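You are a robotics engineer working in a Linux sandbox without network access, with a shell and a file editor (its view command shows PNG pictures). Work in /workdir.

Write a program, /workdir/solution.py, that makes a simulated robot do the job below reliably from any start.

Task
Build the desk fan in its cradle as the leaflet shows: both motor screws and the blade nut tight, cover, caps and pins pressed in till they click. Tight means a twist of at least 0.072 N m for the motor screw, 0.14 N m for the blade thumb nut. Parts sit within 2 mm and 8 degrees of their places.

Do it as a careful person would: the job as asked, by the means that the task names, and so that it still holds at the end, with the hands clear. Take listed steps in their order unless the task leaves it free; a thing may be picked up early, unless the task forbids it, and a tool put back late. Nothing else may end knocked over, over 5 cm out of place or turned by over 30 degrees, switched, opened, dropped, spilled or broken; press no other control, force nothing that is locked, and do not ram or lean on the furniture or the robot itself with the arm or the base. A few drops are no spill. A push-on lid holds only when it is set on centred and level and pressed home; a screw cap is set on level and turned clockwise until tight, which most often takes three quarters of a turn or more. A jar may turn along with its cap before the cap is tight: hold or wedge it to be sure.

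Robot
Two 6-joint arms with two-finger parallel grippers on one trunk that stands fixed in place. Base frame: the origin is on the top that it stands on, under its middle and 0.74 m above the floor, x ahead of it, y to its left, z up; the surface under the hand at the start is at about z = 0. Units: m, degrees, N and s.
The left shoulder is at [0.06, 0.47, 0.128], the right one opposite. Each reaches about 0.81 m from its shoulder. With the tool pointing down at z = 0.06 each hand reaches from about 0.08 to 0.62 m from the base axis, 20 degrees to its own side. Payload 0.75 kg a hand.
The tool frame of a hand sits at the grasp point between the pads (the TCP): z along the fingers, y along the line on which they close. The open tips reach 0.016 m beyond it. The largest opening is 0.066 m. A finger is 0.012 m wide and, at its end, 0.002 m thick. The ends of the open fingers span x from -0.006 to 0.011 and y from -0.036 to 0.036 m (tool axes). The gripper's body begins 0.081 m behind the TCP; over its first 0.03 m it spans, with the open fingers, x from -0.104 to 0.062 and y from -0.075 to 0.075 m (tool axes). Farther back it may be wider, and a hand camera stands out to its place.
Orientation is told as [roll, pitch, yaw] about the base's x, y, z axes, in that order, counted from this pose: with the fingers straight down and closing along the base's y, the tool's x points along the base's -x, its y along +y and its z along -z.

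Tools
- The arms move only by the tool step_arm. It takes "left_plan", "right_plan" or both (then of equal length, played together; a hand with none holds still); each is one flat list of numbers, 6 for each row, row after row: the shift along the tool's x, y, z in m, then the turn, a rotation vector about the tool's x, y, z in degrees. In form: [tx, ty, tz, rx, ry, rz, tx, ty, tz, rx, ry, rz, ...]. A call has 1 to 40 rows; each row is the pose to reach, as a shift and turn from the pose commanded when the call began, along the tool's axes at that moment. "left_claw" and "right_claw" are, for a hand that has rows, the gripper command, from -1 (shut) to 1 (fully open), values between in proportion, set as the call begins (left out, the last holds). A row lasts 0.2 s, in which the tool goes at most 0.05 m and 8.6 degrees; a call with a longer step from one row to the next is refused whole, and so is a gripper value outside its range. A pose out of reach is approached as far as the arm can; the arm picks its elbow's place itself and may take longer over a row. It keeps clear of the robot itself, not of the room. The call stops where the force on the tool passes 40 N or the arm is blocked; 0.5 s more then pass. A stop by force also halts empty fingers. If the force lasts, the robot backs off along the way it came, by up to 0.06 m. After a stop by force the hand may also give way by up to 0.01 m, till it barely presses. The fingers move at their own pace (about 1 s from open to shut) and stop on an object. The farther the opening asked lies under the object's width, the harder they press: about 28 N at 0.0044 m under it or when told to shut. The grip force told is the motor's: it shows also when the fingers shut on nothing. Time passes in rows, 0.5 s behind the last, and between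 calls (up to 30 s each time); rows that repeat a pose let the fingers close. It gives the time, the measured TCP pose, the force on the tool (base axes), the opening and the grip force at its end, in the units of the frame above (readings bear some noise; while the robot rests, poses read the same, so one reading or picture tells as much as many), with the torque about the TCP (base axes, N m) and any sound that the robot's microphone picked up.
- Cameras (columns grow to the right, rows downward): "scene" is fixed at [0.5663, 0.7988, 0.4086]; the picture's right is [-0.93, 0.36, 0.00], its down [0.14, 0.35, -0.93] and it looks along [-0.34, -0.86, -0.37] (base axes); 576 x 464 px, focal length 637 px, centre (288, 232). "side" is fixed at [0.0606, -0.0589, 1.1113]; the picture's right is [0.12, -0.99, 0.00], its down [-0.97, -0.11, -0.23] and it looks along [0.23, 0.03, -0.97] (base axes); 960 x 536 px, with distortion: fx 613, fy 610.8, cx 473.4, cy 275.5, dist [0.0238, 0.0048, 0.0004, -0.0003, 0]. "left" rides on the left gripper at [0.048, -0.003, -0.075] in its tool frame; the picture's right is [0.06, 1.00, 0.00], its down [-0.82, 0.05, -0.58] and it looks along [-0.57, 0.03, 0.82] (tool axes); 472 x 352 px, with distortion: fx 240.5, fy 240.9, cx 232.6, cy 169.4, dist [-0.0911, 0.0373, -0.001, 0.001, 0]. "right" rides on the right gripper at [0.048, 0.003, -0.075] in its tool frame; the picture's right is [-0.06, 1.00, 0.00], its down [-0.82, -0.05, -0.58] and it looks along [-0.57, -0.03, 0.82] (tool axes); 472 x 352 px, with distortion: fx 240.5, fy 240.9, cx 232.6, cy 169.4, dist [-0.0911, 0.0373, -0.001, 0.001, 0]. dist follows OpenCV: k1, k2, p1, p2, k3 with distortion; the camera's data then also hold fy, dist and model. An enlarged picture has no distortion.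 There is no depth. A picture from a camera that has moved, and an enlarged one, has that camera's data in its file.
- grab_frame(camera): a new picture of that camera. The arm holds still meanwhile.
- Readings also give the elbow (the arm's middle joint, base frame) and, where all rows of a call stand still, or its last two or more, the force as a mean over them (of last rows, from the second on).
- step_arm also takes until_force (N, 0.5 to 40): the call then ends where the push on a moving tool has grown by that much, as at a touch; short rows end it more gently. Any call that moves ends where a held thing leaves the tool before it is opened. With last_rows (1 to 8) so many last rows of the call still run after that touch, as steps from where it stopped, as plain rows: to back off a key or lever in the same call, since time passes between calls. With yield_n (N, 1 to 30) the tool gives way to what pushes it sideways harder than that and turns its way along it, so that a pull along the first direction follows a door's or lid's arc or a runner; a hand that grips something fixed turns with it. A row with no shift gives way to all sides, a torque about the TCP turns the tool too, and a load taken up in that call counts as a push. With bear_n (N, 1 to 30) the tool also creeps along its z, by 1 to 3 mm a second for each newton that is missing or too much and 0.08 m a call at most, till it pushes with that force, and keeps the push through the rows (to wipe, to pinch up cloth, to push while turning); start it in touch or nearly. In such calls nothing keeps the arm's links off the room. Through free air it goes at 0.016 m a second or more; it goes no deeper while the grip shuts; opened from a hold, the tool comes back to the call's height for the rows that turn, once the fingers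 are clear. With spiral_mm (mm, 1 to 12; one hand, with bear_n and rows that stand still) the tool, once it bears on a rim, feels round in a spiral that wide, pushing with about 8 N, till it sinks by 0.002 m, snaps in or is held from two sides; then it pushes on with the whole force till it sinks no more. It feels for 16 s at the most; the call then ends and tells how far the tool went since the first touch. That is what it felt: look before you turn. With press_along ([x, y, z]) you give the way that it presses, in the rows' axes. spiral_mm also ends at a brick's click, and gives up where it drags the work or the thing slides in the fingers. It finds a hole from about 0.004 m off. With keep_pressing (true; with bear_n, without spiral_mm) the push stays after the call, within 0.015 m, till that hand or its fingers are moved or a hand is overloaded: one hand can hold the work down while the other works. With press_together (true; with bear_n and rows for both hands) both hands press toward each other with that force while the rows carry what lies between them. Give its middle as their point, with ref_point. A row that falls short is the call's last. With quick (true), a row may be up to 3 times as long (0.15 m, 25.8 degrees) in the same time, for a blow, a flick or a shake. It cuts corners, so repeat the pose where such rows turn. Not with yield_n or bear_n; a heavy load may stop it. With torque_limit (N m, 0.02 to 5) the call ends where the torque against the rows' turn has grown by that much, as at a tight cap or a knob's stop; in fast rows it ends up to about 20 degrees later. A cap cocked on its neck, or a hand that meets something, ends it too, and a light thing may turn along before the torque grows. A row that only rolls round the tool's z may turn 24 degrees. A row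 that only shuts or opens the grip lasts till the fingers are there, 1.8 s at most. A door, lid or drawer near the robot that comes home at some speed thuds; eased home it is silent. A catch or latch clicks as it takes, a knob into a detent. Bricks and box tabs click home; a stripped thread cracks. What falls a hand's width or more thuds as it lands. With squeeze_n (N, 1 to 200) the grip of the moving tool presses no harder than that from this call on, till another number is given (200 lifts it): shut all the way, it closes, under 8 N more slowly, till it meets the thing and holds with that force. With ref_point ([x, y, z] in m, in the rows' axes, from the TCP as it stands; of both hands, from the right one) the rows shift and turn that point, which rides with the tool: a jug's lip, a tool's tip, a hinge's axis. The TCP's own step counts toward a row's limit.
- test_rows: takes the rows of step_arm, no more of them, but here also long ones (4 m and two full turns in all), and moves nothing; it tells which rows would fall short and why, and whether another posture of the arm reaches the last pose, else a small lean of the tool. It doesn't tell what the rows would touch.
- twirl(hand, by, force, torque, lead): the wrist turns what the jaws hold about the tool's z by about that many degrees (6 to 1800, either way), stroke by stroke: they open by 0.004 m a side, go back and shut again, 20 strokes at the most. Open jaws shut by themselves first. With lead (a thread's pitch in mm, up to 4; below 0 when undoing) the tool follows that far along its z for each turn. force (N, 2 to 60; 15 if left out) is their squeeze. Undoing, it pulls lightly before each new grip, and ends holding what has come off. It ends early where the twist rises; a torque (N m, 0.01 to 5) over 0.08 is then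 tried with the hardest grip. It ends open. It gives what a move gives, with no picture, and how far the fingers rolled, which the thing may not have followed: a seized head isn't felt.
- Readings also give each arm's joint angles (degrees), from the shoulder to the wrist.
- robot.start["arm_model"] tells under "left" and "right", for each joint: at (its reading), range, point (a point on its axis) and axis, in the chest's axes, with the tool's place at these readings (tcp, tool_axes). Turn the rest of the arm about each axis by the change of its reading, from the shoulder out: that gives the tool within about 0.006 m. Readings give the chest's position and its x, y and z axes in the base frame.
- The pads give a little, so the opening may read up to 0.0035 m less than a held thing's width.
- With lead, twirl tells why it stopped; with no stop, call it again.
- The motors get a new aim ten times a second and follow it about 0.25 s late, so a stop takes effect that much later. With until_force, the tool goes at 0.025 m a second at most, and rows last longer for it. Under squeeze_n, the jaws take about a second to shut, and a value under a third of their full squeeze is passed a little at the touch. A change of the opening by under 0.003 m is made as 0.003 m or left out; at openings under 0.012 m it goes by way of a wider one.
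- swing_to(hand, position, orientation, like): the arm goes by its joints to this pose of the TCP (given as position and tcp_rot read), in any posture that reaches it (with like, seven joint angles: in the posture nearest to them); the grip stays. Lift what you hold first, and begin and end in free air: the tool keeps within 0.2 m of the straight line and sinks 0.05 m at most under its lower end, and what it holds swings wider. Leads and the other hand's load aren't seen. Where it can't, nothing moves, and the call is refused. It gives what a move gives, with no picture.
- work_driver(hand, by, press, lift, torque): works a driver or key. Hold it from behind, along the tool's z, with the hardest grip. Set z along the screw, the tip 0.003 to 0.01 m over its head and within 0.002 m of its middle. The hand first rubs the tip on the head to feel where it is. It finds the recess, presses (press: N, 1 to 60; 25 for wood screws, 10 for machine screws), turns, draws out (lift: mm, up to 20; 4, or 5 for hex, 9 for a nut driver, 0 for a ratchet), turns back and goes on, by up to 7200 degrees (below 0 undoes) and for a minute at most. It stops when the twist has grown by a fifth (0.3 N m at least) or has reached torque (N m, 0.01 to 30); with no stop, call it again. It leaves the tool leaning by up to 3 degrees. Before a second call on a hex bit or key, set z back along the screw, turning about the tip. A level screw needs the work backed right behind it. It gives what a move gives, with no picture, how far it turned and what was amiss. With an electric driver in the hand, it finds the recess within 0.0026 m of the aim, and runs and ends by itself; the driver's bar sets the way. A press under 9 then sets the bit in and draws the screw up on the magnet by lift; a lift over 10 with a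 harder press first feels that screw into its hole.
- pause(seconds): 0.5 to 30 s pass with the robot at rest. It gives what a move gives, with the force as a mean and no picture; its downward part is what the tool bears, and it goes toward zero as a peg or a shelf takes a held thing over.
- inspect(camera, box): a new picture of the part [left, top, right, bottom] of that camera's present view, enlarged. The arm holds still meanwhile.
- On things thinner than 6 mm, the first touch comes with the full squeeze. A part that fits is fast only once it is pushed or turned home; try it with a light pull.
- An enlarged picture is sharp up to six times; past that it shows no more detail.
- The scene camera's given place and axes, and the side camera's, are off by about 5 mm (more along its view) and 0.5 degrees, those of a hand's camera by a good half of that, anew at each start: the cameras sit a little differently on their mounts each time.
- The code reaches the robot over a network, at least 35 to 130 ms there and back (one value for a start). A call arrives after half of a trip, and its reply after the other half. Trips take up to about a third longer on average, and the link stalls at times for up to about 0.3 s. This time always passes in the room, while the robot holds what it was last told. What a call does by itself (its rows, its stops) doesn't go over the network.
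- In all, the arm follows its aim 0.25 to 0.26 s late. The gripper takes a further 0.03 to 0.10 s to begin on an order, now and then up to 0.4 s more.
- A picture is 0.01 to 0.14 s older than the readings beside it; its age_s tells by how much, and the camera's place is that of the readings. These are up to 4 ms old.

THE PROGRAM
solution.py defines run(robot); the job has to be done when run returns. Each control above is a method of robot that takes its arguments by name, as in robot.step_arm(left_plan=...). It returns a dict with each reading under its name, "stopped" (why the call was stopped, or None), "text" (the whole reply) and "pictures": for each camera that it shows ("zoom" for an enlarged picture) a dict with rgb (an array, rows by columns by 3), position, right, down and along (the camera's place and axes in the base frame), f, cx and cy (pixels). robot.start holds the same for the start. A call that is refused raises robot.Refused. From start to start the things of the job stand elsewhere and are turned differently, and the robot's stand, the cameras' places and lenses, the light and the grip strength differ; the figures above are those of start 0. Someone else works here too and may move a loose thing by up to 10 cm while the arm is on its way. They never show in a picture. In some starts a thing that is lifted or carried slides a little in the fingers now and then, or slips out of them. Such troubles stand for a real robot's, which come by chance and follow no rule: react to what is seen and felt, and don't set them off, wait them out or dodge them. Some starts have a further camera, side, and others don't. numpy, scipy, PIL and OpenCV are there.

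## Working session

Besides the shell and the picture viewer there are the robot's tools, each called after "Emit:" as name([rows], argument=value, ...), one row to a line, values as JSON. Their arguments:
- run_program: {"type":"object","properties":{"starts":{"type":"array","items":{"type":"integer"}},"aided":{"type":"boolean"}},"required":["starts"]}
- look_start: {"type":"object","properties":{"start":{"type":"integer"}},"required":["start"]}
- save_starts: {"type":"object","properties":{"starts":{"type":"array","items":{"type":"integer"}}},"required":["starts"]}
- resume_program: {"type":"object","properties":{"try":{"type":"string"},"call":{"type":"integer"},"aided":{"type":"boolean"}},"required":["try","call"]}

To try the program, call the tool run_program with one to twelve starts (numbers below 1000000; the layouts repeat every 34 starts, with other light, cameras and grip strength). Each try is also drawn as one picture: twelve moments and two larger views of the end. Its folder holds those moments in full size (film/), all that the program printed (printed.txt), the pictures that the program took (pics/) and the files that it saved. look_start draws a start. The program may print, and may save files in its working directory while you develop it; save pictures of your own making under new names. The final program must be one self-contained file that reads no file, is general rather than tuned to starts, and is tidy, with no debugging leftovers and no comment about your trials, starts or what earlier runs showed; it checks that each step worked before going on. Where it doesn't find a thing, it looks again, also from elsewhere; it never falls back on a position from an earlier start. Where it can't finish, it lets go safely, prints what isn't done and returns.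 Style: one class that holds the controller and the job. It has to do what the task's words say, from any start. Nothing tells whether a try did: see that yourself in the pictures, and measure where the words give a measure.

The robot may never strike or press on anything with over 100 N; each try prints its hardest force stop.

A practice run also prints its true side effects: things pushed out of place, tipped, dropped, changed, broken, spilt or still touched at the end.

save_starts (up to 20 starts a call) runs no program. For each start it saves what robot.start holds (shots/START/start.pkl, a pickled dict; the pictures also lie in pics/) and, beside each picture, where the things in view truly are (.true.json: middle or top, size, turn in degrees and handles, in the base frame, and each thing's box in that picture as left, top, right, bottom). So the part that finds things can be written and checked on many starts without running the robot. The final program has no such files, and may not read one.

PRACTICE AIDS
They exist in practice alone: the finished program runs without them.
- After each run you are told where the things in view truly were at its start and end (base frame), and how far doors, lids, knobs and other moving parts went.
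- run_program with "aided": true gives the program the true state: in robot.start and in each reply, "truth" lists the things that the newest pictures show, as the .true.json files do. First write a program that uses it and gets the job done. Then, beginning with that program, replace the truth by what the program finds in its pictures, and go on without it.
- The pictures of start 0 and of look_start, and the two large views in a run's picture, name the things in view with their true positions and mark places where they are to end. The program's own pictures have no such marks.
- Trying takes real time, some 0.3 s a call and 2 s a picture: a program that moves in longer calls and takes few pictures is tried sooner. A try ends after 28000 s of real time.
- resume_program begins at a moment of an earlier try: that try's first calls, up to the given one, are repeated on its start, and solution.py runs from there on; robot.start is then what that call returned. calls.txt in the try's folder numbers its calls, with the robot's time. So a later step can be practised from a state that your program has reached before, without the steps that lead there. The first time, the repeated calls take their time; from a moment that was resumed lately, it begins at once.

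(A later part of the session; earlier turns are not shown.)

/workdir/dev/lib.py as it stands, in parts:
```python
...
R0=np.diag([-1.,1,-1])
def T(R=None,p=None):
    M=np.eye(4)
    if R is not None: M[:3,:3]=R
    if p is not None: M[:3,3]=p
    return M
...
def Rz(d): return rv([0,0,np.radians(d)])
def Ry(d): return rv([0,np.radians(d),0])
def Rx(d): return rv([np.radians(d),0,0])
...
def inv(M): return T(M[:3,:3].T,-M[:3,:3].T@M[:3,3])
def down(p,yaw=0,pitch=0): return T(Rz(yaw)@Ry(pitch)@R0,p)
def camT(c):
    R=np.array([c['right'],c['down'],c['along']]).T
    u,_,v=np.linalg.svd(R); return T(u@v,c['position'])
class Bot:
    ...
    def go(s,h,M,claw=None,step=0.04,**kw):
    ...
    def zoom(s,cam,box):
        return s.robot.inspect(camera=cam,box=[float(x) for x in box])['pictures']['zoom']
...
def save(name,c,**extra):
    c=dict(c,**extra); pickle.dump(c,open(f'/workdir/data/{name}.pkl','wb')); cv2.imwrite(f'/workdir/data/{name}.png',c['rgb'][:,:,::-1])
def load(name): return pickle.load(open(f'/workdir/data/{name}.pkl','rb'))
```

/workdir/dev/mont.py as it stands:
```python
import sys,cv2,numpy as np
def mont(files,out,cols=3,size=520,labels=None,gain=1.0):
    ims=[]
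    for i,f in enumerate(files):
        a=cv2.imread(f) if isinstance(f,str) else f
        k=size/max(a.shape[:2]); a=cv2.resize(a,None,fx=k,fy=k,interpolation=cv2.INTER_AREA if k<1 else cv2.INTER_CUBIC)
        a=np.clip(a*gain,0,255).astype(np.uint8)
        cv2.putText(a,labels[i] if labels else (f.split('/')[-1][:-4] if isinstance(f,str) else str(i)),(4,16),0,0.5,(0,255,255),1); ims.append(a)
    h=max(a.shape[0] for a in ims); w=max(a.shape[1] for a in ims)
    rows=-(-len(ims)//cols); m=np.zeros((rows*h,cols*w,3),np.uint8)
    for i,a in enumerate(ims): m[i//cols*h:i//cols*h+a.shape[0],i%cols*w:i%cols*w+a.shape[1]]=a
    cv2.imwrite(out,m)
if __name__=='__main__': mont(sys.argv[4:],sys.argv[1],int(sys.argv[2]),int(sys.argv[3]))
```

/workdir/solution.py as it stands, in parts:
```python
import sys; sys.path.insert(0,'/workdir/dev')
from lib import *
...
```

View /workdir/v/a.png

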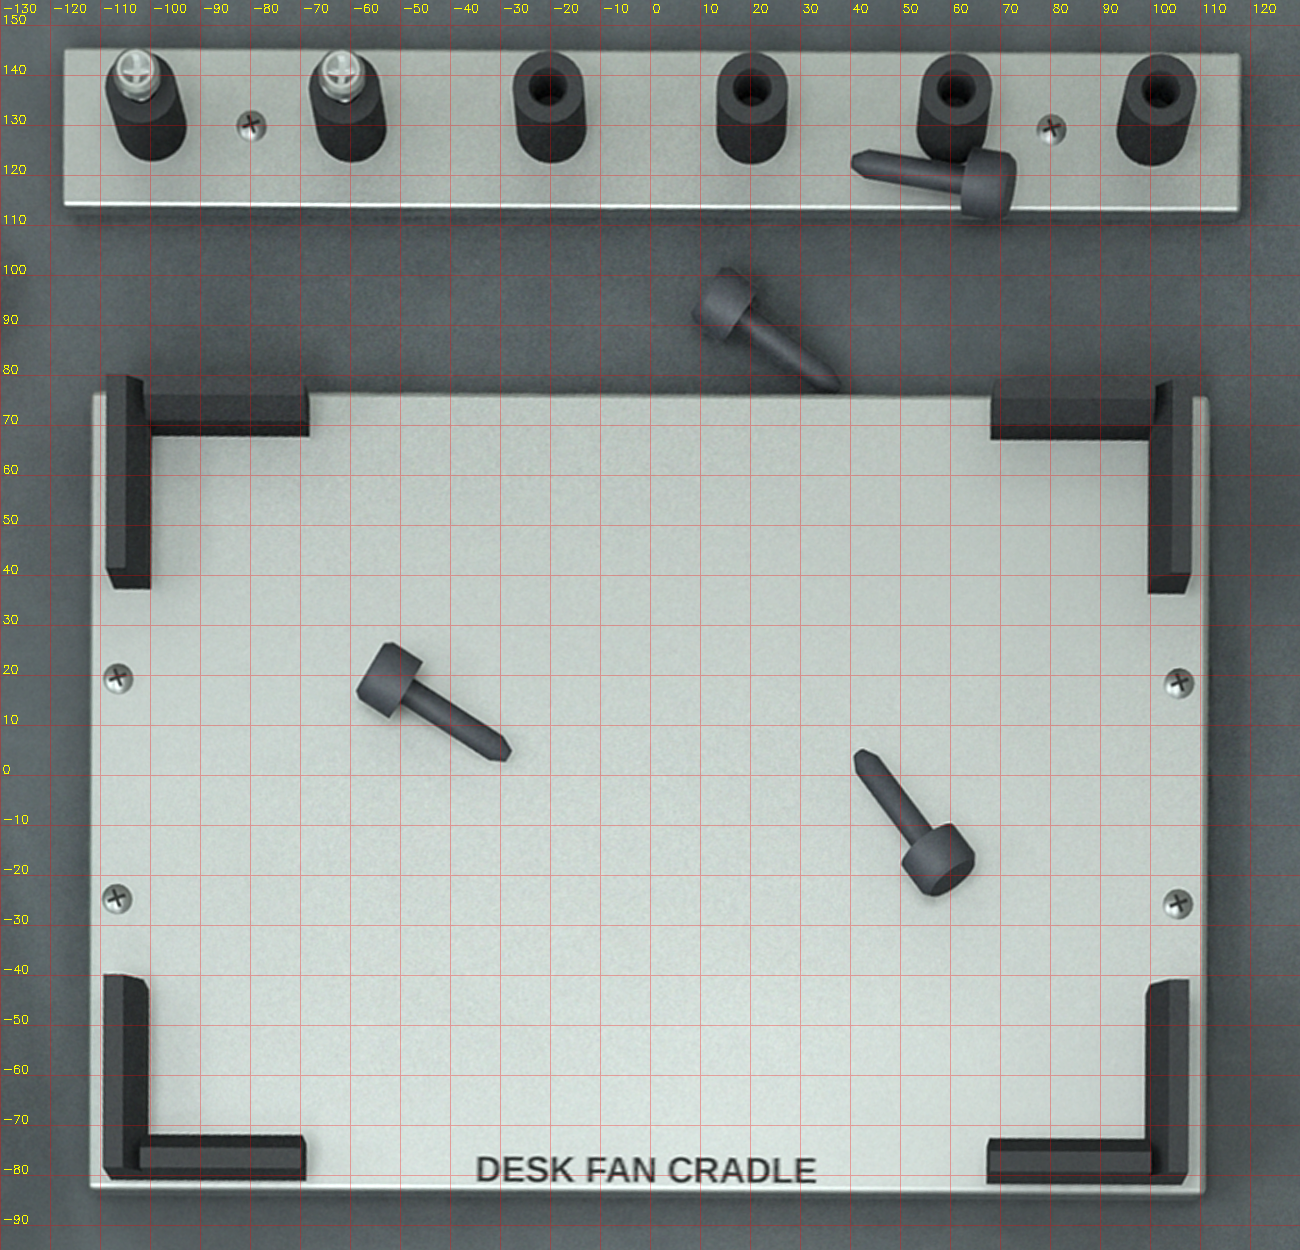

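```bash
mkdir -p /workdir/src; cd /workdir; cat > src/00_head.py <<'EOF'
"""Builds the desk fan in its cradle, in the order of the leaflet.

The arms' readings are too rough for the fits, so every grasp and every
insertion is steered by the hand cameras: edge models of the parts are fitted
to enlarged pictures, which gives the pose of the target and of the held part
relative to the fingers.

Poses are 4 x 4 matrices in metres. Part drawings are in millimetres.
"""
import itertools
from types import SimpleNamespace

import cv2
import numpy as np
from scipy.spatial.transform import Rotation

MM = 1e-3
HANDS = ("left", "right")
DOWN = np.diag([-1.0, 1.0, -1.0, 1.0])


# ---------------------------------------------------------------- geometry

def shift(x=0.0, y=0.0, z=0.0):
    pose = np.eye(4)
    pose[:3, 3] = x, y, z
    return pose


def turn(x=0.0, y=0.0, z=0.0):
    """The turn by a rotation vector in degrees."""
    return motion(np.radians([0, 0, 0, x, y, z]))


def motion(step):
    """The pose of a shift (m) and a rotation vector (rad)."""
    pose = shift(*step[:3])
    pose[:3, :3] = cv2.Rodrigues(np.array(step[3:], float))[0]
    return pose


def step_of(pose):
    return np.r_[pose[:3, 3], Rotation.from_matrix(pose[:3, :3]).as_rotvec()]


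def inverse(pose):
    back = np.eye(4)
    back[:3, :3] = pose[:3, :3].T
    back[:3, 3] = -pose[:3, :3].T @ pose[:3, 3]
    return back


def apply(pose, points):
    return np.asarray(points) @ pose[:3, :3].T + pose[:3, 3]


def norm(vectors):
    return np.linalg.norm(vectors, axis=-1)


def unit(vectors):
    return vectors / np.maximum(norm(vectors), 1e-12)[..., None]


def heading(pose):
    return np.degrees(np.arctan2(pose[1, 0], pose[0, 0]))


def tilt(pose):
    return np.degrees(np.arccos(np.clip(pose[2, 2], -1, 1)))


def lying(x, y, yaw=0.0, z=0.0):
    return shift(x, y, z) @ turn(z=yaw)


def raised(pose, height):
    return shift(z=height) @ pose


EOF
cat > src/10_models.py <<'EOF'
# ------------------------------------------------------------ part drawings
# A tint is the mix of red, green and blue in which a face stands out from
# what lies beyond its edge.

LIGHT, DARK = (0.3, 0.4, 0.3), (-0.3, -0.4, -0.3)
GREEN, ORANGE, TEAL = (-1, 1, 0), (0.7, -0.35, -0.35), (-1, 0.5, 0.5)
BRASS, ROSY, BLUE = (0.7, 0.3, -1), (1, 0, 0), (-0.7, -0.3, 1)
ANY = (0, 0, 0)


def disc(r, x=0.0, y=0.0):
    a = np.linspace(0, 2 * np.pi, 72, endpoint=False)
    return np.c_[x + r * np.cos(a), y + r * np.sin(a)]


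def oblong(x0, x1, y0, y1, r=0.0):
    x0, x1, y0, y1 = min(x0, x1), max(x0, x1), min(y0, y1), max(y0, y1)
    arcs = np.split(disc(r), 4)
    corners = [(x1 - r, y1 - r), (x0 + r, y1 - r), (x0 + r, y0 + r), (x1 - r, y0 + r)]
    return np.vstack([np.vstack([arcs[i], arcs[(i + 1) % 4][:1]]) + c for i, c in enumerate(corners)])


def drawing(step, faces=(), tubes=(), lines=()):
    """An edge model with a relief map that tells what the part hides.

    faces: (height, tint, outline, holes...), seen from above; no tint, no edges.
    tubes: (start, end, start radius, end radius, tint), seen by their outlines.
    lines: (tint, points...), with the face on their left.
    """
    lines = list(lines)
    for z, tint, outline, *holes in faces:
        if tint is not None:
            for loop in [outline] + [hole[::-1] for hole in holes]:
                lines.append((tint, *np.c_[np.vstack([loop, loop[:1]]), np.full(len(loop) + 1, z)]))
    points, tangents, tints = [np.zeros((0, 3))], [np.zeros((0, 3))], []
    for tint, *path in lines:
        path = np.array(path, float)
        run = np.r_[0, np.cumsum(norm(np.diff(path, axis=0)))]
        count = max(int(round(run[-1] / step)), 2)
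        at = (np.arange(count) + 0.5) * run[-1] / count
        piece = np.searchsorted(run, at) - 1
        along = unit(path[piece + 1] - path[piece])
        points.append(path[piece] + along * (at - run[piece])[:, None])
        tangents.append(along)
        tints += [tint] * count
    relief = np.full((800, 800), -np.inf, np.float32)
    for z, _, *loops in sorted(faces, key=lambda face: face[0]):
        mask = np.zeros(relief.shape, np.uint8)
        cv2.fillPoly(mask, [np.round((loop * 2 + 400) * 16).astype(np.int32) for loop in loops], 1, shift=4)
        relief[cv2.erode(mask, np.ones((3, 3), np.uint8)) > 0] = z * MM
    tubes = [(np.array(a) * MM, np.array(b) * MM, ra * MM, rb * MM, tint) for a, b, ra, rb, tint in tubes]
    points = np.vstack(points) * MM
    return SimpleNamespace(points=points, tangents=np.vstack(tangents), tints=np.array(tints, float).reshape(-1, 3),
                           tubes=tubes, relief=relief, step=step * MM, top=max(float(relief.max()), 0.0))


def post(r, z0, z1, tint, x=0.0, y=0.0):
    return (x, y, z0), (x, y, z1), r, r, tint


EOF
cat > src/30_vision.py <<'EOF'
    # ---------------------------------------------------------- edge fitting

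    @staticmethod
    def project(picture, points):
        """Pixels and depths of points that are given in the tool frame."""
        seen = apply(picture.from_tool, points)
        depth = np.maximum(seen[..., 2], 1e-3)
        return seen[..., :2] / depth[..., None] * picture.f + picture.centre, depth

    @staticmethod
    def hides(model, points, eye):
        """Whether the model stands between the eye and each point (all in its frame)."""
        way = unit(eye - points)
        rise = np.maximum(way[:, 2], 0.05)
        near = np.maximum(-points[:, 2] / rise, 1.2 * MM)
        far = np.minimum((model.top - points[:, 2]) / rise, norm(eye - points))
        run = near[:, None] + np.maximum(far - near, 0)[:, None] * np.linspace(0, 1, 48) ** 1.5
        probes = points[:, None] + way[:, None] * run[..., None]
        cells = np.clip(np.round(probes[..., :2] / MM * 2 + 400).astype(int), 0, 799)
        return (model.relief[cells[..., 1], cells[..., 0]] > probes[..., 2] + 0.3 * MM).any(1)

    @staticmethod
    def behind_fingers(picture, points):
        """Whether a finger stands between the camera and each point (tool frame)."""
        eye = inverse(picture.from_tool)[:3, 3]
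        hidden = np.zeros(len(points), bool)
        for side in (1, -1):
            flip, offset = np.array([1, side, 1]), np.array([0, picture.width / 2, 0])
            at_eye = FINGER_WEDGE[:, :3] @ (eye * flip - offset) - FINGER_WEDGE[:, 3]
            at_point = (points * flip - offset) @ FINGER_WEDGE[:, :3].T - FINGER_WEDGE[:, 3]
            slope = at_point - at_eye
            cut = -at_eye / np.where(np.abs(slope) < 1e-12, 1e-12, slope)
            enter = np.where(slope < 0, cut, 0).max(1)
            leave = np.where(slope >= 0, cut, 1).min(1)
            hidden |= np.maximum(enter, 0) < np.minimum(leave, 1)
        return hidden

    def edges(self, model, pose, picture, screens=()):
        """The model's edge points that the picture can show, with tangents and tints."""
        eye = inverse(picture.from_tool @ pose)[:3, 3]
        points, tangents, tints = [model.points], [model.tangents], [model.tints]
        for a, b, ra, rb, tint in model.tubes:
            axis = unit(b - a)
            across = eye - a - axis * ((eye - a) @ axis)
            lean = (ra + (rb - ra) * ((eye - a) @ axis) / norm(b - a)) / max(norm(across), 1e-6)
            if abs(lean) < 0.9:
                count = max(int(norm(b - a) / model.step), 2)
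                share = ((np.arange(count) + 0.5) / count)[:, None]
                for side in (1, -1):
                    out = unit(across) * lean + side * np.cross(axis, unit(across)) * np.sqrt(1 - lean ** 2)
                    start, end = a + out * ra, b + out * rb
                    points.append(start + (end - start) * share)
                    tangents.append(np.tile(side * unit(end - start), (count, 1)))
                    tints.append(np.tile(tint, (count, 1)))
        points, tangents, tints = np.vstack(points), np.vstack(tangents), np.vstack(tints)
        pixels, depth = self.project(picture, apply(pose, points))
        shown = (pixels > 4).all(1) & (pixels < np.array(picture.image.shape[1::-1]) - 5).all(1) & (depth > 0.02)
        points, tangents, tints = points[shown], tangents[shown], tints[shown]
        shown = ~self.hides(model, points, eye)
        if picture.width is not None:
            shown &= ~self.behind_fingers(picture, apply(pose, points))
        for other, place in screens:
            into = inverse(place) @ pose
            shown &= ~self.hides(other, apply(into, points), apply(into, eye))
        return points[shown], tangents[shown], tints[shown]

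    def outline(self, picture, pose, points, tangents):
        """Pixels, outward normals and pixels per metre of edge points."""
        pixels, depth = self.project(picture, apply(pose, points))
        along = unit(self.project(picture, apply(pose, points + tangents * 1e-4))[0] - pixels)
        return pixels, np.c_[-along[:, 1], along[:, 0]], picture.f / depth

    @staticmethod
    def match(picture, pixels, normals, tints, reach):
        """For each edge point the offset (px) and contrast of the best edge within its reach (px)."""
        span = int(np.clip(np.ceil(reach.max()), 2, 40)) + 2
        offsets = np.arange(-span, span + 1)
        along = np.c_[normals[:, 1], -normals[:, 0]]
        line = pixels[:, None] + normals[:, None] * offsets[:, None]
        profile = 0
        for aside in (-1.5, 0, 1.5):
            at = (line + aside * along[:, None]).astype(np.float32)
            profile = profile + cv2.remap(picture.image, at, None, cv2.INTER_LINEAR,
                                          borderMode=cv2.BORDER_REPLICATE) / 3
        fall = profile[:, :-2] - profile[:, 2:]
        fall = np.where(tints.any(1)[:, None], np.einsum("nkc,nc->nk", fall, tints), norm(fall) * 0.6)
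        before, here, after = fall[:, :-2], fall[:, 1:-1], fall[:, 2:]
        offsets = offsets[2:-2]
        peak = (here > before) & (here >= after) & (np.abs(offsets) <= reach[:, None] + 1)
        strong = np.maximum(np.where(peak, here, 0).max(1, keepdims=True), 1e-6)
        merit = np.where(peak, np.minimum(here / strong, 0.6), 0) * np.exp(-(offsets / reach[:, None]) ** 2)
        rows, best = np.arange(len(pixels)), merit.argmax(1)
        a, b, c = before[rows, best], here[rows, best], after[rows, best]
        fine = np.clip((a - c) / np.minimum(2 * (a - 2 * b + c), -1e-6), -0.5, 0.5)
        return offsets[best] + fine, np.where(merit[rows, best] > 0, b, 0)

    def fit(self, model, pictures, guess, slack, reach, screens=(), prior=None):
        """Fits the model's pose (tool frame) to the pictures.

        slack: how far (mm, degrees; the model's axes) it may lie from the prior pose.
        reach: how far (mm) from the guess its edges are sought at first.
        The result tells the share of the edges that were found, and how sure the pose is.
        """
        pose, prior = guess, guess if prior is None else prior
        stiffness = 1 / (np.array(slack, float) * np.r_[[MM] * 3, [np.pi / 180] * 3]) ** 2
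        result = SimpleNamespace(pose=guess, share=0.0, count=0, spread=np.full(6, np.inf), grip=np.zeros((6, 6)))
        reaches = [reach] + [r for r in (4.0, 2.5, 1.5, 1.0) if r < reach] + [0.7, 0.6]
        for number, reach in enumerate(reaches):
            if number in (0, 2):
                sets = [(p, *self.edges(model, pose, p, screens)) for p in pictures]
                sets = [s for s in sets if len(s[1])]
            if not sets:
                return result
            rows, misses, contrasts, noises = [], [], [], []
            for picture, points, tangents, tints in sets:
                pixels, normals, scale = self.outline(picture, pose, points, tangents)
                offset, contrast = self.match(picture, pixels, normals, tints, np.maximum(reach * MM * scale, 1.5))
                to_camera = picture.from_tool @ pose
                seen = apply(to_camera, points)
                pull = np.c_[normals, -(normals * seen[:, :2]).sum(1) / seen[:, 2]] @ to_camera[:3, :3]
                rows.append(np.c_[pull, np.cross(points, pull)])
                misses.append(offset / scale)
                contrasts.append(contrast)
                noises.append(np.hypot(0.25 / scale, 0.08 * MM))
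            rows, misses, contrasts, noises = (np.concatenate(x) for x in (rows, misses, contrasts, noises))
            trust = np.clip((contrasts - 1.0) / 4.0, 0, 1)
            away, change = step_of(inverse(prior) @ pose), np.zeros(6)
            for limit in (1.2, 0.8, 0.6, 0.45):
                limit = np.maximum(limit * reach * MM, 4 * noises)
                weight = trust * np.clip(1 - ((misses - rows @ change) / limit) ** 2, 0, 1) ** 2 / (3 * noises) ** 2
                grip = rows.T @ (rows * weight[:, None])
                change = np.linalg.solve(grip + np.diag(stiffness), rows.T @ (weight * misses) - stiffness * away)
            pose = pose @ motion(change)
        found = trust * (np.abs(misses - rows @ change) < 3 * noises)
        return SimpleNamespace(pose=pose, share=found.mean(), count=found.sum(), grip=grip,
                               spread=np.sqrt(np.diag(np.linalg.inv(grip + np.diag(stiffness)))))

    def search(self, model, picture, guess, radius, yaws, grain, keep=3, screens=()):
        """The best few poses among the guess shifted in its plane (mm) and turned about its z."""
        blur = max(0.55 * grain * MM * picture.f / self.project(picture, guess[:3, 3])[1], 0.6)
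        shrink = min(1.0, 1.2 / blur)
        image = cv2.resize(picture.image, None, fx=shrink, fy=shrink, interpolation=cv2.INTER_AREA)
        image = cv2.GaussianBlur(image, (0, 0), blur * shrink)
        slopes = np.concatenate([cv2.Sobel(image, cv2.CV_32F, 1, 0), cv2.Sobel(image, cv2.CV_32F, 0, 1)], 2) / 4
        slopes[[0, -1]] = slopes[:, [0, -1]] = 0
        side = np.arange(-int(radius / grain), int(radius / grain) + 1) * grain * MM
        grid = np.array([(x, y) for x in side for y in side if np.hypot(x, y) <= radius * MM + 1e-9])
        found = []
        for yaw in yaws:
            pose = guess @ turn(z=yaw)
            if not found or abs(yaw - listed) > 20:
                listed, edges = yaw, self.edges(model, pose, picture, screens)
                points, tangents, tints = (x[::max(len(edges[0]) // 90, 1)] for x in edges)
            if len(points) < 8:
                continue
            pixels, normals, _ = self.outline(picture, pose, points, tangents)
            moved = apply(pose, points)[None] + (grid @ guess[:3, :2].T)[:, None]
            at = np.round((self.project(picture, moved)[0] + 0.5) * shrink - 0.5).astype(int)
            slope = slopes[np.clip(at[..., 1], 0, len(image) - 1), np.clip(at[..., 0], 0, image.shape[1] - 1)]
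            fall = -(slope[..., :3] * normals[:, :1] + slope[..., 3:] * normals[:, 1:])
            fall = np.where(tints.any(1), (fall * tints).sum(2), norm(fall) * 0.6)
            score = (fall / (np.abs(fall) + 4)).mean(1)
            found.append((score.max(), guess @ lying(*grid[score.argmax()], yaw)))
        best = []
        for score, pose in sorted(found, key=lambda item: -item[0]):
            if all(norm(apply(pose, points) - apply(other, points)).max() > 4 * grain * MM for other in best):
                best.append(pose)
            if len(best) == keep:
                break
        return best

EOF
cat > dev/off.py <<'EOF'
"""offline helpers"""
import sys,pickle,numpy as np,cv2,glob
sys.path.insert(0,'/workdir/dev')
from mont import mont
import lib
def build():
    return ''.join(open(f).read() for f in sorted(glob.glob('/workdir/src/*.py')))
exec(compile(build(),'fan','exec'),globals())
np.set_printoptions(precision=3,suppress=True,linewidth=160)
B=FanBuilder.__new__(FanBuilder)
def pic(c,width=None,smooth=0.7):
    """a saved camera dict as a picture whose 'tool' frame is the base frame as read"""
    return SimpleNamespace(image=cv2.GaussianBlur(c['rgb'].astype(np.float32),(0,0),smooth),f=c['f'],centre=np.array([c['cx'],c['cy']])-0.5,from_tool=inverse(lib.camT(c)),width=width)
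def overlay(p,items,scale=1,gain=1.0,crop=None,screens=()):
    im=cv2.resize(np.clip(p.image*gain,0,255).astype(np.uint8)[:,:,::-1],None,fx=scale,fy=scale,interpolation=cv2.INTER_CUBIC).copy(); al=[]
    for m,X in items:
        P,D,W=B.edges(m,X,p,screens)
        if not len(P): continue
        u,n,s=B.outline(p,X,P,D); o,c=B.match(p,u,n,W,np.maximum(0.7e-3*s,1.5)); al.append(u)
        for a,oo,cc,ss in zip(u,o,c,s):
            ok=cc>2.5 and abs(oo)<3*np.hypot(.25,.08e-3*ss)
            cv2.circle(im,tuple(np.round(((a+.5)*scale-.5)*16).astype(int)),14,(255,0,255) if ok else (0,0,255) if cc>2.5 else (0,255,255),-1,cv2.LINE_AA,4)
    if crop is not None and al:
        u=np.vstack(al)*scale; lo=np.maximum(u.min(0)-crop,0).astype(int); hi=(u.max(0)+crop).astype(int); im=im[lo[1]:hi[1],lo[0]:hi[0]]
    return im.copy()
def refine(fn,par,free,views,reach=(1.5,1.0,0.7,0.5,0.5),slack=(30,30,30,8,8,8),sig=2.0):
    """views: list of [pictures, pose]; fits the parameters named in free together with the poses"""
    par=dict(par); p0=np.array([par[k] for k in free],float)
    for rc in reach:
        m=fn(**par); ms=[fn(**dict(par,**{k:par[k]+1e-3})) for k in free]
        H=np.eye(len(free))/sig**2; g=(p0-[par[k] for k in free])/sig**2
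        for v in views:
            r=B.fit(m,v[0],v[1],slack,rc); v[1]=r.pose; v[2:]=[r]
            A=[];b=[];w=[]
            for p in v[0]:
                P,D,W=B.edges(m,v[1],p)
                if not len(P): continue
                u,n,s=B.outline(p,v[1],P,D); o,c=B.match(p,u,n,W,np.maximum(rc*1e-3*s,1.5))
                cols=[]
                from scipy.spatial import cKDTree
                for m2 in ms:
                    P2,_,_=B.edges(m2,v[1],p); d,i=cKDTree(P2).query(P)
                    u2=B.project(p,apply(v[1],P2[i]))[0]; cols.append(np.where(d<2e-5,((u2-u)*n).sum(1)/s*1e6,0))
                for k in range(6):
                    e=np.zeros(6); e[k]=1e-6; u2=B.project(p,apply(v[1]@motion(e),P))[0]; cols.append(((u2-u)*n).sum(1)/s*1e6)
                A.append(np.array(cols).T); b.append(o/s*1e3); nz=np.hypot(.25/s*1e3,.08)
                w.append(np.clip((c-1)/4,0,1)*np.clip(1-(o/s*1e3/np.maximum(rc,4*nz))**2,0,1)**2/(3*nz)**2)
            if not A: continue
            A=np.vstack(A);b=np.concatenate(b);w=np.concatenate(w); N=A.T@(A*w[:,None]); r=A.T@(w*b); k=len(free)
            N[k:,k:]+=np.diag(1/(np.array(slack)*np.r_[1,1,1,[17.45]*3])**2)
            S=N[:k,k:]@np.linalg.inv(N[k:,k:]); H+=N[:k,:k]-S@N[k:,:k]; g=g+r[:k]-S@r[k:]
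        d=np.linalg.solve(H,g)
        for k,x in zip(free,d): par[k]+=float(x)
    sd=np.sqrt(np.diag(np.linalg.inv(H)))
    print(', '.join(f'{k}={par[k]:.2f}({s:.2f})' for k,s in zip(free,sd)),'| share',[round(float(v[2].share),2) for v in views])
    return par
EOF
cat > src/15_tables.py <<'EOF'
FINGER_WEDGE = np.zeros((1, 4))
EOF
cat > src/20_robot.py <<'EOF'
class FanBuilder:
EOF
cat > /tmp/t1.py <<'EOF'
import sys; sys.path.insert(0,'/workdir/dev')
from off import *
import time
def housing(ix=67,iy=96,d0=-38,d1=-41,pr=7.5,ph=3.8,pz=47,pp=58,so=65,si=63,sz=41,to=16.5,ti=14.7,tz=15,mo=6,mi=3.2,mz=22,mx=26,fz=36,bx=36,by=-68.5,bp=16,br=4,bz=40,rc=6,top=47,bot=0,ry=13,rz=40):
    f=[(top,LIGHT,oblong(-70,70,-99,99,rc),oblong(-ix,ix,d0,iy,1),oblong(-ix,ix,-iy,d1,1)),(bot,GREEN,oblong(-70,70,-99,99,rc)),
       (sz,LIGHT,disc(so,0,29),disc(si,0,29)),(tz,LIGHT,disc(to,0,29),disc(ti,0,29)),(fz,None,oblong(-69,69,-98,-39))]
    f+=[(pz,LIGHT,disc(pr,x*pp,29+y*pp),disc(ph,x*pp,29+y*pp)) for x in(1,-1) for y in(1,-1)]
    f+=[(mz,LIGHT,disc(mo,x*mx,29),disc(mi,x*mx,29)) for x in(1,-1)]
    f+=[(bz,LIGHT,disc(br,bx+x*bp,by)) for x in(1,-1)]
    return drawing(1.5,f)
import inspect
def defaults(fn): return {k:v.default for k,v in inspect.signature(fn).parameters.items()}
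if __name__=='__main__':
    m=housing(); views=[]
    for n in('mid','hous_a','hous_b','drv'):
        p=pic(lib.load(n)); t=time.time()
        g=B.search(m,p,lying(.263,.192,101),24,range(-6,7,2),2.0); t1=time.time()
        rs=[B.fit(m,[p],x,(20,20,20,4,4,4),6) for x in g]; r=max(rs,key=lambda r:r.share)
        print(n,[round(x.share,2) for x in rs],r.pose[:3,3],heading(r.pose),tilt(r.pose),t1-t,time.time()-t1); views.append([[p],r.pose])
    par=defaults(housing)
    par=refine(housing,par,[k for k in par if k not in('fz','ry','rz','top','rc')],views,reach=(3,2,1.5,1,.7,.5))
    m=housing(**par)
    mont([overlay(v[0][0],[(m,v[1])],crop=20) for v in views],'/workdir/v/a.png',2,850)
EOF
python3 /tmp/t1.py
```

```text
mid [np.float64(0.72), np.float64(0.72), np.float64(0.72)] [ 0.271  0.191 -0.005] 100.94876514942692 0.48517509390940383 0.0599980354309082 0.14009785652160645
hous_a [np.float64(0.58), np.float64(0.36), np.float64(0.58)] [ 0.246  0.185 -0.003] 101.56807567248748 4.85326859648722 0.0381927490234375 0.13333797454833984
hous_b [np.float64(0.29), np.float64(0.08), np.float64(0.28)] [ 0.278  0.174 -0.002] 103.80063876348906 0.7675907573145399 0.04078960418701172 0.1591954231262207
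drv [np.float64(0.28), np.float64(0.28), np.float64(0.17)] [ 0.257  0.197 -0.007] 100.9053270039481 0.8426906380411732 0.040087223052978516 0.13013243675231934
ix=67.06(0.02), iy=96.14(0.02), d0=-38.08(0.03), d1=-41.03(0.03), pr=7.56(0.02), ph=3.96(0.03), pz=47.14(0.04), pp=58.10(0.02), so=66.47(0.02), si=64.35(0.02), sz=39.83(0.07), to=17.11(0.03), ti=15.73(0.03), tz=16.03(0.06), mo=6.07(0.03), mi=3.24(0.05), mz=23.09(0.07), mx=26.03(0.04), bx=35.68(0.26), by=-69.70(0.22), bp=16.16(0.14), br=2.95(0.24), bz=40.33(0.21), bot=1.19(0.06) | share [0.93, 0.89, 0.29, 0.37]
```

View /workdir/v/a.png

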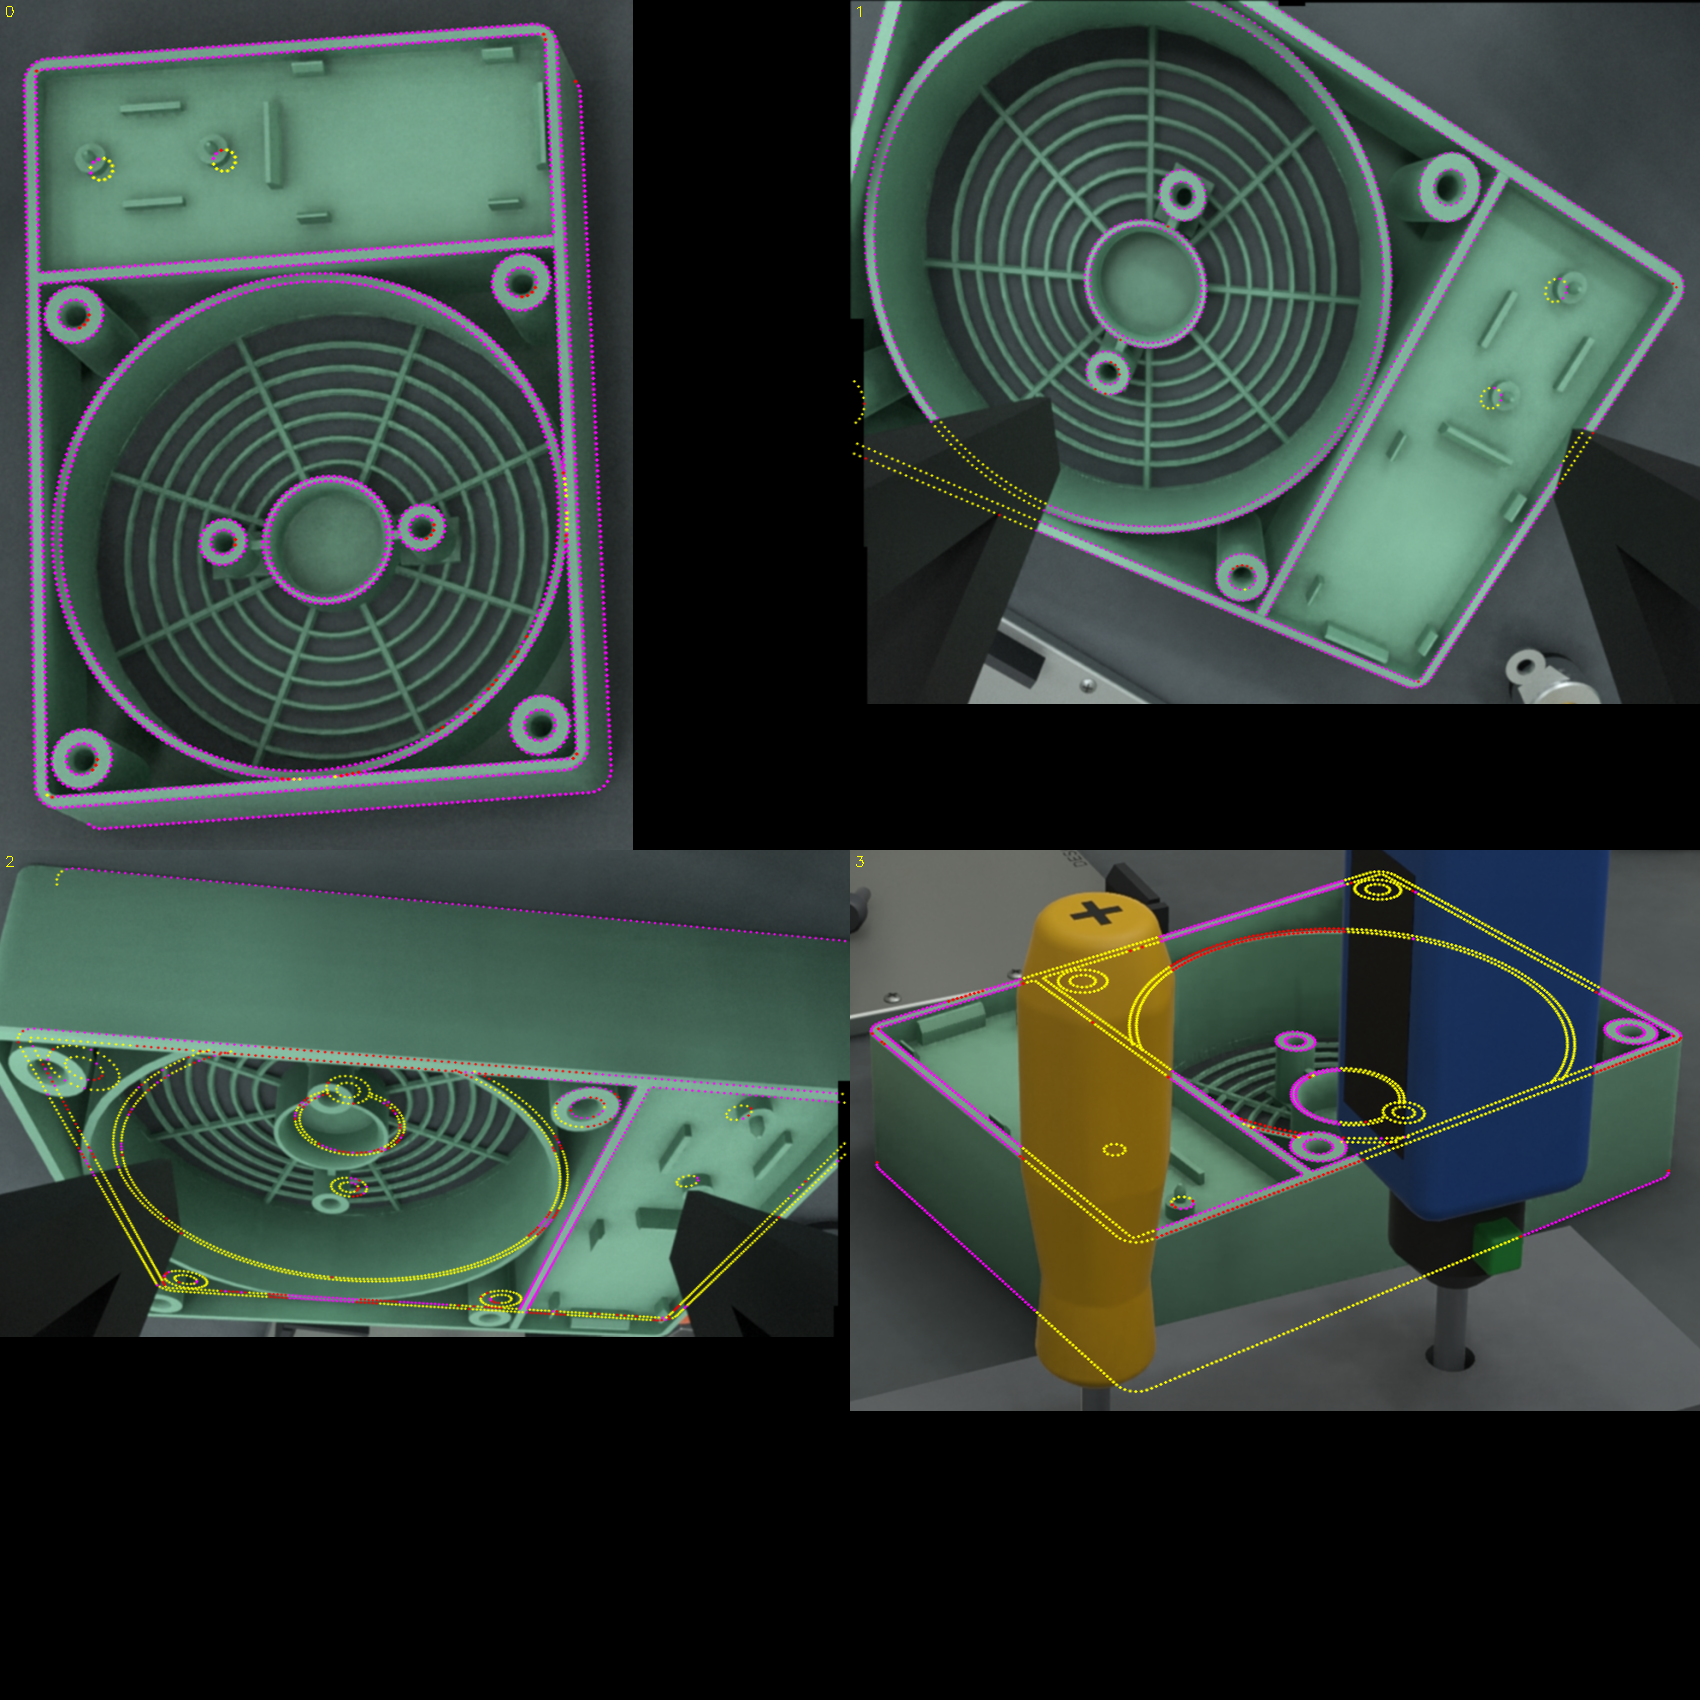

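```bash
cd /workdir; cat > solution.py <<'EOF'
import sys,os; sys.path.insert(0,'/workdir/dev')
from lib import *
def run(robot):
    b=Bot(robot); S=int(os.getcwd().split('start')[-1]); rng=np.random.default_rng(S)
    scr=[t for t in robot.start['truth'] if t['name']=='motor screw']
    off={0:(0,0),3:(-.05,0),4:(0,.05),17:(-.05,.05),5:(0,0),9:(0,0)}[S]
    Cc=np.array([0.3175+off[0],-0.045+off[1],0.006]); out=[]
    Cm={h:inv(b.pose(h))@camT(b.cams[h]) for h in('left','right')}
    park={'left':down([0.25,0.25,0.28],-45),'right':down([0.36,-0.3,0.25],30)}
    for h in park: b.go(h,park[h])
    for h,sy in(('left',.47),('right',-.47)):
        n=0
        while n<26:
            P=Cc+[rng.uniform(-.02,.05),rng.uniform(-.04,.04),0]
            az=np.degrees(np.arctan2(P[1]-sy,P[0]-.06))
            R=Rz(az)@Ry(rng.uniform(-35,15))@Rx(rng.uniform(-20,20))@Rz(rng.uniform(-110,110))@R0
            ray=Cm[h][:3,:3]@np.array([0,-0.28,1]); ray/=np.linalg.norm(ray)
            p=P-R@(Cm[h][:3,3]+ray*rng.uniform(.2,.33)); w=p-R[:,2]*.2; d4=p+R@[-.11,0,-.11]
            if np.linalg.norm(w-[.06,sy,.128])>.59 or p[2]<.09 or d4[2]<.1 or (R@ray)[2]>-.7 or max(d4[0],p[0])>.5+off[0] or np.hypot(*d4[:2])<.12: continue
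            n+=1
            b.go(h,T(R,p)); 
            out.append(dict(h=h,cmd=T(R,p),r={k:v for k,v in b.r.items() if k.startswith(h)},c=b.zoom(h,[0,0,472,352]),z=b.zoom(h,[150,20,150+157,20+117]) if n%3==0 else None))
            if n%6==0:
                b.go(h,T(R,p+[0,0,.015])); b.go(h,T(R,p))
                out.append(dict(h=h,cmd=T(R,p),r={k:v for k,v in b.r.items() if k.startswith(h)},c=b.zoom(h,[0,0,472,352]),z=None))
        b.go(h,down([0.3+off[0],-0.045+off[1]+(.06 if h=='left' else -.06),0.09],0))
        for claw in (1,0,-.7,1):
            b.go(h,b.cmd[h],claw=claw); b.r=robot.pause(seconds=1)
            save(f'f{S}_{h}_{claw}',b.zoom(h,[106,70,366,264]),tcp=b.pose(h),w=b.r[h+'_width'],mount=Cm[h])
        b.go(h,T(b.cmd[h][:3,:3],b.cmd[h][:3,3]+[0,0,.1])); b.go(h,park[h])
    pickle.dump(dict(out=out,Cc=Cc,Cm=Cm),open(f'/workdir/data/cal{S}.pkl','wb'))
EOF
```

```text
(no output)
```

Emit:
run_program(starts=[0,3,4,17], aided=true)

```text
start 0: the program ran to its end; ended at 206 s after 176 calls; force stops 0; side effects: none; picture: runs/008_start0/film.png
truly, at the start (base frame, m): desk fan housing middle [0.263, 0.192, 0.024], turned 101.0 degrees; eared motor middle [0.438, 0.16, 0.023], turned -11.0 degrees; fan rotor middle [0.535, -0.416, 0.005], turned 44.0 degrees; battery pack middle [0.534, 0.258, 0.009], turned 134.0 degrees; speed board middle [0.357, -0.207, 0.014], turned 14.0 degrees; front guard middle [0.134, -0.222, 0.014], turned 123.0 degrees; motor screw middle [0.45, 0.055, 0.03], turned 0.0 degrees; motor screw middle [0.45, 0.015, 0.03], turned 0.0 degrees; push pin middle [0.408, -0.069, 0.005], turned 146.0 degrees; push pin middle [0.311, -0.096, 0.013], turned -54.0 degrees; push pin middle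 [0.332, -0.003, 0.013], turned 149.0 degrees; push pin middle [0.439, -0.101, 0.011], turned -13.0 degrees; blade thumb nut middle [0.415, 0.104, 0.007], turned -22.0 degrees; battery cover middle [0.307, -0.406, 0.01], turned 6.0 degrees; speed wheel cap middle [0.199, -0.36, 0.007], turned 158.0 degrees; hub cap middle [0.194, -0.486, 0.005], turned 43.0 degrees
truly, at the end (base frame, m): desk fan housing middle [0.263, 0.192, 0.024], turned 101.0 degrees; eared motor middle [0.438, 0.16, 0.023], turned -11.0 degrees; fan rotor middle [0.535, -0.416, 0.005], turned 44.0 degrees; battery pack middle [0.534, 0.258, 0.009], turned 134.0 degrees; speed board middle [0.357, -0.207, 0.014], turned 14.0 degrees; front guard middle [0.134, -0.222, 0.014], turned 123.0 degrees; motor screw middle [0.45, 0.055, 0.03], turned 0.0 degrees; motor screw middle [0.45, 0.015, 0.03], turned 0.0 degrees; push pin middle [0.408, -0.069, 0.005], turned 146.0 degrees; push pin middle [0.311, -0.096, 0.013], turned -54.0 degrees; push pin middle [0.332, -0.003, 0.013], turned 149.0 degrees; push pin middle [0.439, -0.101, 0.011], turned -13.0 degrees; blade thumb nut middle [0.415, 0.104, 0.007], turned -22.0 degrees; battery cover middle [0.307, -0.406, 0.01], turned 6.0 degrees; speed wheel cap middle [0.199, -0.36, 0.007], turned 158.0 degrees; hub cap middle [0.194, -0.486, 0.005], turned 43.0 degrees

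start 3: the program ran to its end; ended at 195 s after 176 calls; force stops 1, the hardest at 46 N; side effects: none; picture: runs/008_start3/film.png
truly, at the start (base frame, m): desk fan housing middle [0.245, 0.151, 0.024], turned -88.0 degrees; eared motor middle [0.226, 0.296, 0.023], turned 30.0 degrees; fan rotor middle [0.548, -0.392, 0.005], turned 161.0 degrees; battery pack middle [0.511, 0.302, 0.009], turned 45.0 degrees; speed board middle [0.093, -0.159, 0.014], turned 66.0 degrees; front guard middle [0.26, -0.266, 0.014], turned 1.0 degrees; motor screw middle [0.4, 0.055, 0.03], turned 0.0 degrees; motor screw middle [0.4, 0.015, 0.03], turned 0.0 degrees; push pin middle [0.374, -0.239, 0.005], turned 40.0 degrees; push pin middle [0.343, -0.169, 0.005], turned -103.0 degrees; push pin middle [0.291, 0.016, 0.013], turned -44.0 degrees; push pin middle [0.465, -0.358, 0.005], turned -68.0 degrees; blade thumb nut middle [0.416, 0.192, 0.007], turned -46.0 degrees; battery cover middle [0.267, -0.4, 0.01], turned 0.0 degrees; hub cap middle [0.391, -0.377, 0.005], turned 110.0 degrees; electric cross screwdriver middle [0.262, 0.379, 0.159], turned 0.0 degrees
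truly, at the end (base frame, m): desk fan housing middle [0.245, 0.151, 0.024], turned -88.0 degrees; eared motor middle [0.226, 0.296, 0.023], turned 30.0 degrees; fan rotor middle [0.548, -0.392, 0.005], turned 161.0 degrees; battery pack middle [0.511, 0.302, 0.009], turned 45.0 degrees; speed board middle [0.093, -0.159, 0.014], turned 66.0 degrees; front guard middle [0.253, -0.286, 0.014], turned 19.0 degrees; motor screw middle [0.4, 0.055, 0.03], turned 0.0 degrees; motor screw middle [0.4, 0.015, 0.03], turned 0.0 degrees; push pin middle [0.374, -0.239, 0.005], turned 40.0 degrees; push pin middle [0.346, -0.173, 0.005], turned -104.0 degrees; push pin middle [0.291, 0.016, 0.013], turned -44.0 degrees; push pin middle [0.465, -0.358, 0.005], turned -68.0 degrees; blade thumb nut middle [0.416, 0.192, 0.007], turned -46.0 degrees; battery cover middle [0.267, -0.402, 0.01], turned 2.0 degrees; speed wheel cap middle [0.264, -0.484, 0.007], turned -7.0 degrees; hub cap middle [0.391, -0.377, 0.005], turned 110.0 degrees
truly, parts that move: way bar (green end pushed in: it drives in; red: o slides from -5 (shut) to 5 (open) mm: 5 at the start, 5 to 5 on the way, 5 at the end
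STOP stopped in row 6 (right hand): the force on the tool passed its limit at 46 N (the readings are from after the stop); the commanded pose is now the measured one

start 4: the program ran to its end; ended at 197 s after 176 calls; force stops 1, the hardest at 40 N; side effects: df tools power was pushed out of place; picture: runs/008_start4/film.png
truly, at the start (base frame, m): desk fan housing middle [0.255, 0.249, 0.024], turned 52.0 degrees; eared motor middle [0.213, 0.005, 0.023], turned 113.0 degrees; fan rotor middle [0.503, -0.311, 0.005], turned 28.0 degrees; battery pack middle [0.431, 0.301, 0.009], turned 33.0 degrees; speed board middle [0.115, -0.357, 0.014], turned 12.0 degrees; front guard middle [0.32, -0.301, 0.014], turned -87.0 degrees; motor screw middle [0.45, 0.105, 0.03], turned 0.0 degrees; motor screw middle [0.45, 0.065, 0.03], turned 0.0 degrees; push pin middle [0.387, -0.179, 0.005], turned -43.0 degrees; push pin middle [0.313, -0.06, 0.013], turned 67.0 degrees; push pin middle [0.213, -0.162, 0.005], turned -69.0 degrees; push pin middle [0.466, 0.215, 0.005], turned 54.0 degrees; blade thumb nut middle [0.428, 0.187, 0.007], turned 115.0 degrees; battery cover middle [0.5, -0.484, 0.01], turned -109.0 degrees; speed wheel cap middle [0.312, -0.473, 0.007], turned 66.0 degrees; hub cap middle [0.214, -0.469, 0.005], turned 53.0 degrees
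truly, at the end (base frame, m): desk fan housing middle [0.255, 0.249, 0.024], turned 52.0 degrees; eared motor middle [0.213, 0.005, 0.023], turned 113.0 degrees; fan rotor middle [0.503, -0.311, 0.005], turned 28.0 degrees; battery pack middle [0.431, 0.301, 0.009], turned 33.0 degrees; speed board middle [0.115, -0.357, 0.014], turned 12.0 degrees; front guard middle [0.32, -0.301, 0.014], turned -87.0 degrees; motor screw middle [0.45, 0.105, 0.03], turned 0.0 degrees; motor screw middle [0.45, 0.065, 0.03], turned 0.0 degrees; push pin middle [0.387, -0.179, 0.005], turned -43.0 degrees; push pin middle [0.313, -0.06, 0.013], turned 67.0 degrees; push pin middle [0.213, -0.162, 0.005], turned -69.0 degrees; push pin middle [0.466, 0.215, 0.005], turned 54.0 degrees; blade thumb nut middle [0.428, 0.187, 0.007], turned 115.0 degrees; battery cover middle [0.5, -0.484, 0.01], turned -109.0 degrees; speed wheel cap middle [0.312, -0.473, 0.007], turned 66.0 degrees; hub cap middle [0.214, -0.469, 0.005], turned 53.0 degrees
STOP stopped in row 9 (left hand): the force on the tool passed its limit at 40 N (the readings are from after the stop); the commanded pose is now the measured one

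start 17: the program ran to its end; ended at 186 s after 176 calls; force stops 0; side effects: none; picture: runs/008_start17/film.png
truly, at the start (base frame, m): desk fan housing middle [0.141, 0.282, 0.024], turned 89.0 degrees; eared motor middle [0.3, 0.265, 0.023], turned -19.0 degrees; fan rotor middle [0.481, -0.343, 0.005], turned -87.0 degrees; battery pack middle [0.096, 0.079, 0.009], turned 45.0 degrees; speed board middle [0.42, -0.197, 0.014], turned -53.0 degrees; front guard middle [0.267, -0.215, 0.014], turned 0.0 degrees; motor screw middle [0.4, 0.105, 0.03], turned 0.0 degrees; motor screw middle [0.4, 0.065, 0.03], turned 0.0 degrees; push pin middle [0.195, -0.118, 0.005], turned -110.0 degrees; push pin middle [0.487, -0.252, 0.005], turned -102.0 degrees; push pin middle [0.385, -0.368, 0.005], turned 157.0 degrees; push pin middle [0.357, -0.318, 0.005], turned 125.0 degrees; blade thumb nut middle [0.503, 0.342, 0.007], turned 175.0 degrees; battery cover middle [0.29, -0.439, 0.01], turned 86.0 degrees; speed wheel cap middle [0.207, -0.368, 0.007], turned 17.0 degrees; hub cap middle [0.074, -0.336, 0.005], turned 171.0 degrees
truly, at the end (base frame, m): desk fan housing middle [0.141, 0.282, 0.024], turned 89.0 degrees; eared motor middle [0.3, 0.265, 0.023], turned -19.0 degrees; fan rotor middle [0.481, -0.343, 0.005], turned -87.0 degrees; battery pack middle [0.096, 0.079, 0.009], turned 45.0 degrees; speed board middle [0.42, -0.197, 0.014], turned -53.0 degrees; front guard middle [0.267, -0.215, 0.014], turned 0.0 degrees; motor screw middle [0.4, 0.105, 0.03], turned 0.0 degrees; motor screw middle [0.4, 0.065, 0.03], turned 0.0 degrees; push pin middle [0.195, -0.118, 0.005], turned -110.0 degrees; push pin middle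 [0.487, -0.252, 0.005], turned -102.0 degrees; push pin middle [0.385, -0.368, 0.005], turned 157.0 degrees; push pin middle [0.357, -0.318, 0.005], turned 125.0 degrees; blade thumb nut middle [0.503, 0.342, 0.007], turned 175.0 degrees; battery cover middle [0.29, -0.439, 0.01], turned 86.0 degrees; speed wheel cap middle [0.207, -0.368, 0.007], turned 17.0 degrees; hub cap middle [0.074, -0.336, 0.005], turned 171.0 degrees
STOP stopped in row 17 (right hand): the arm was blocked (upper arm on something outside); the commanded pose is now the measured one
```

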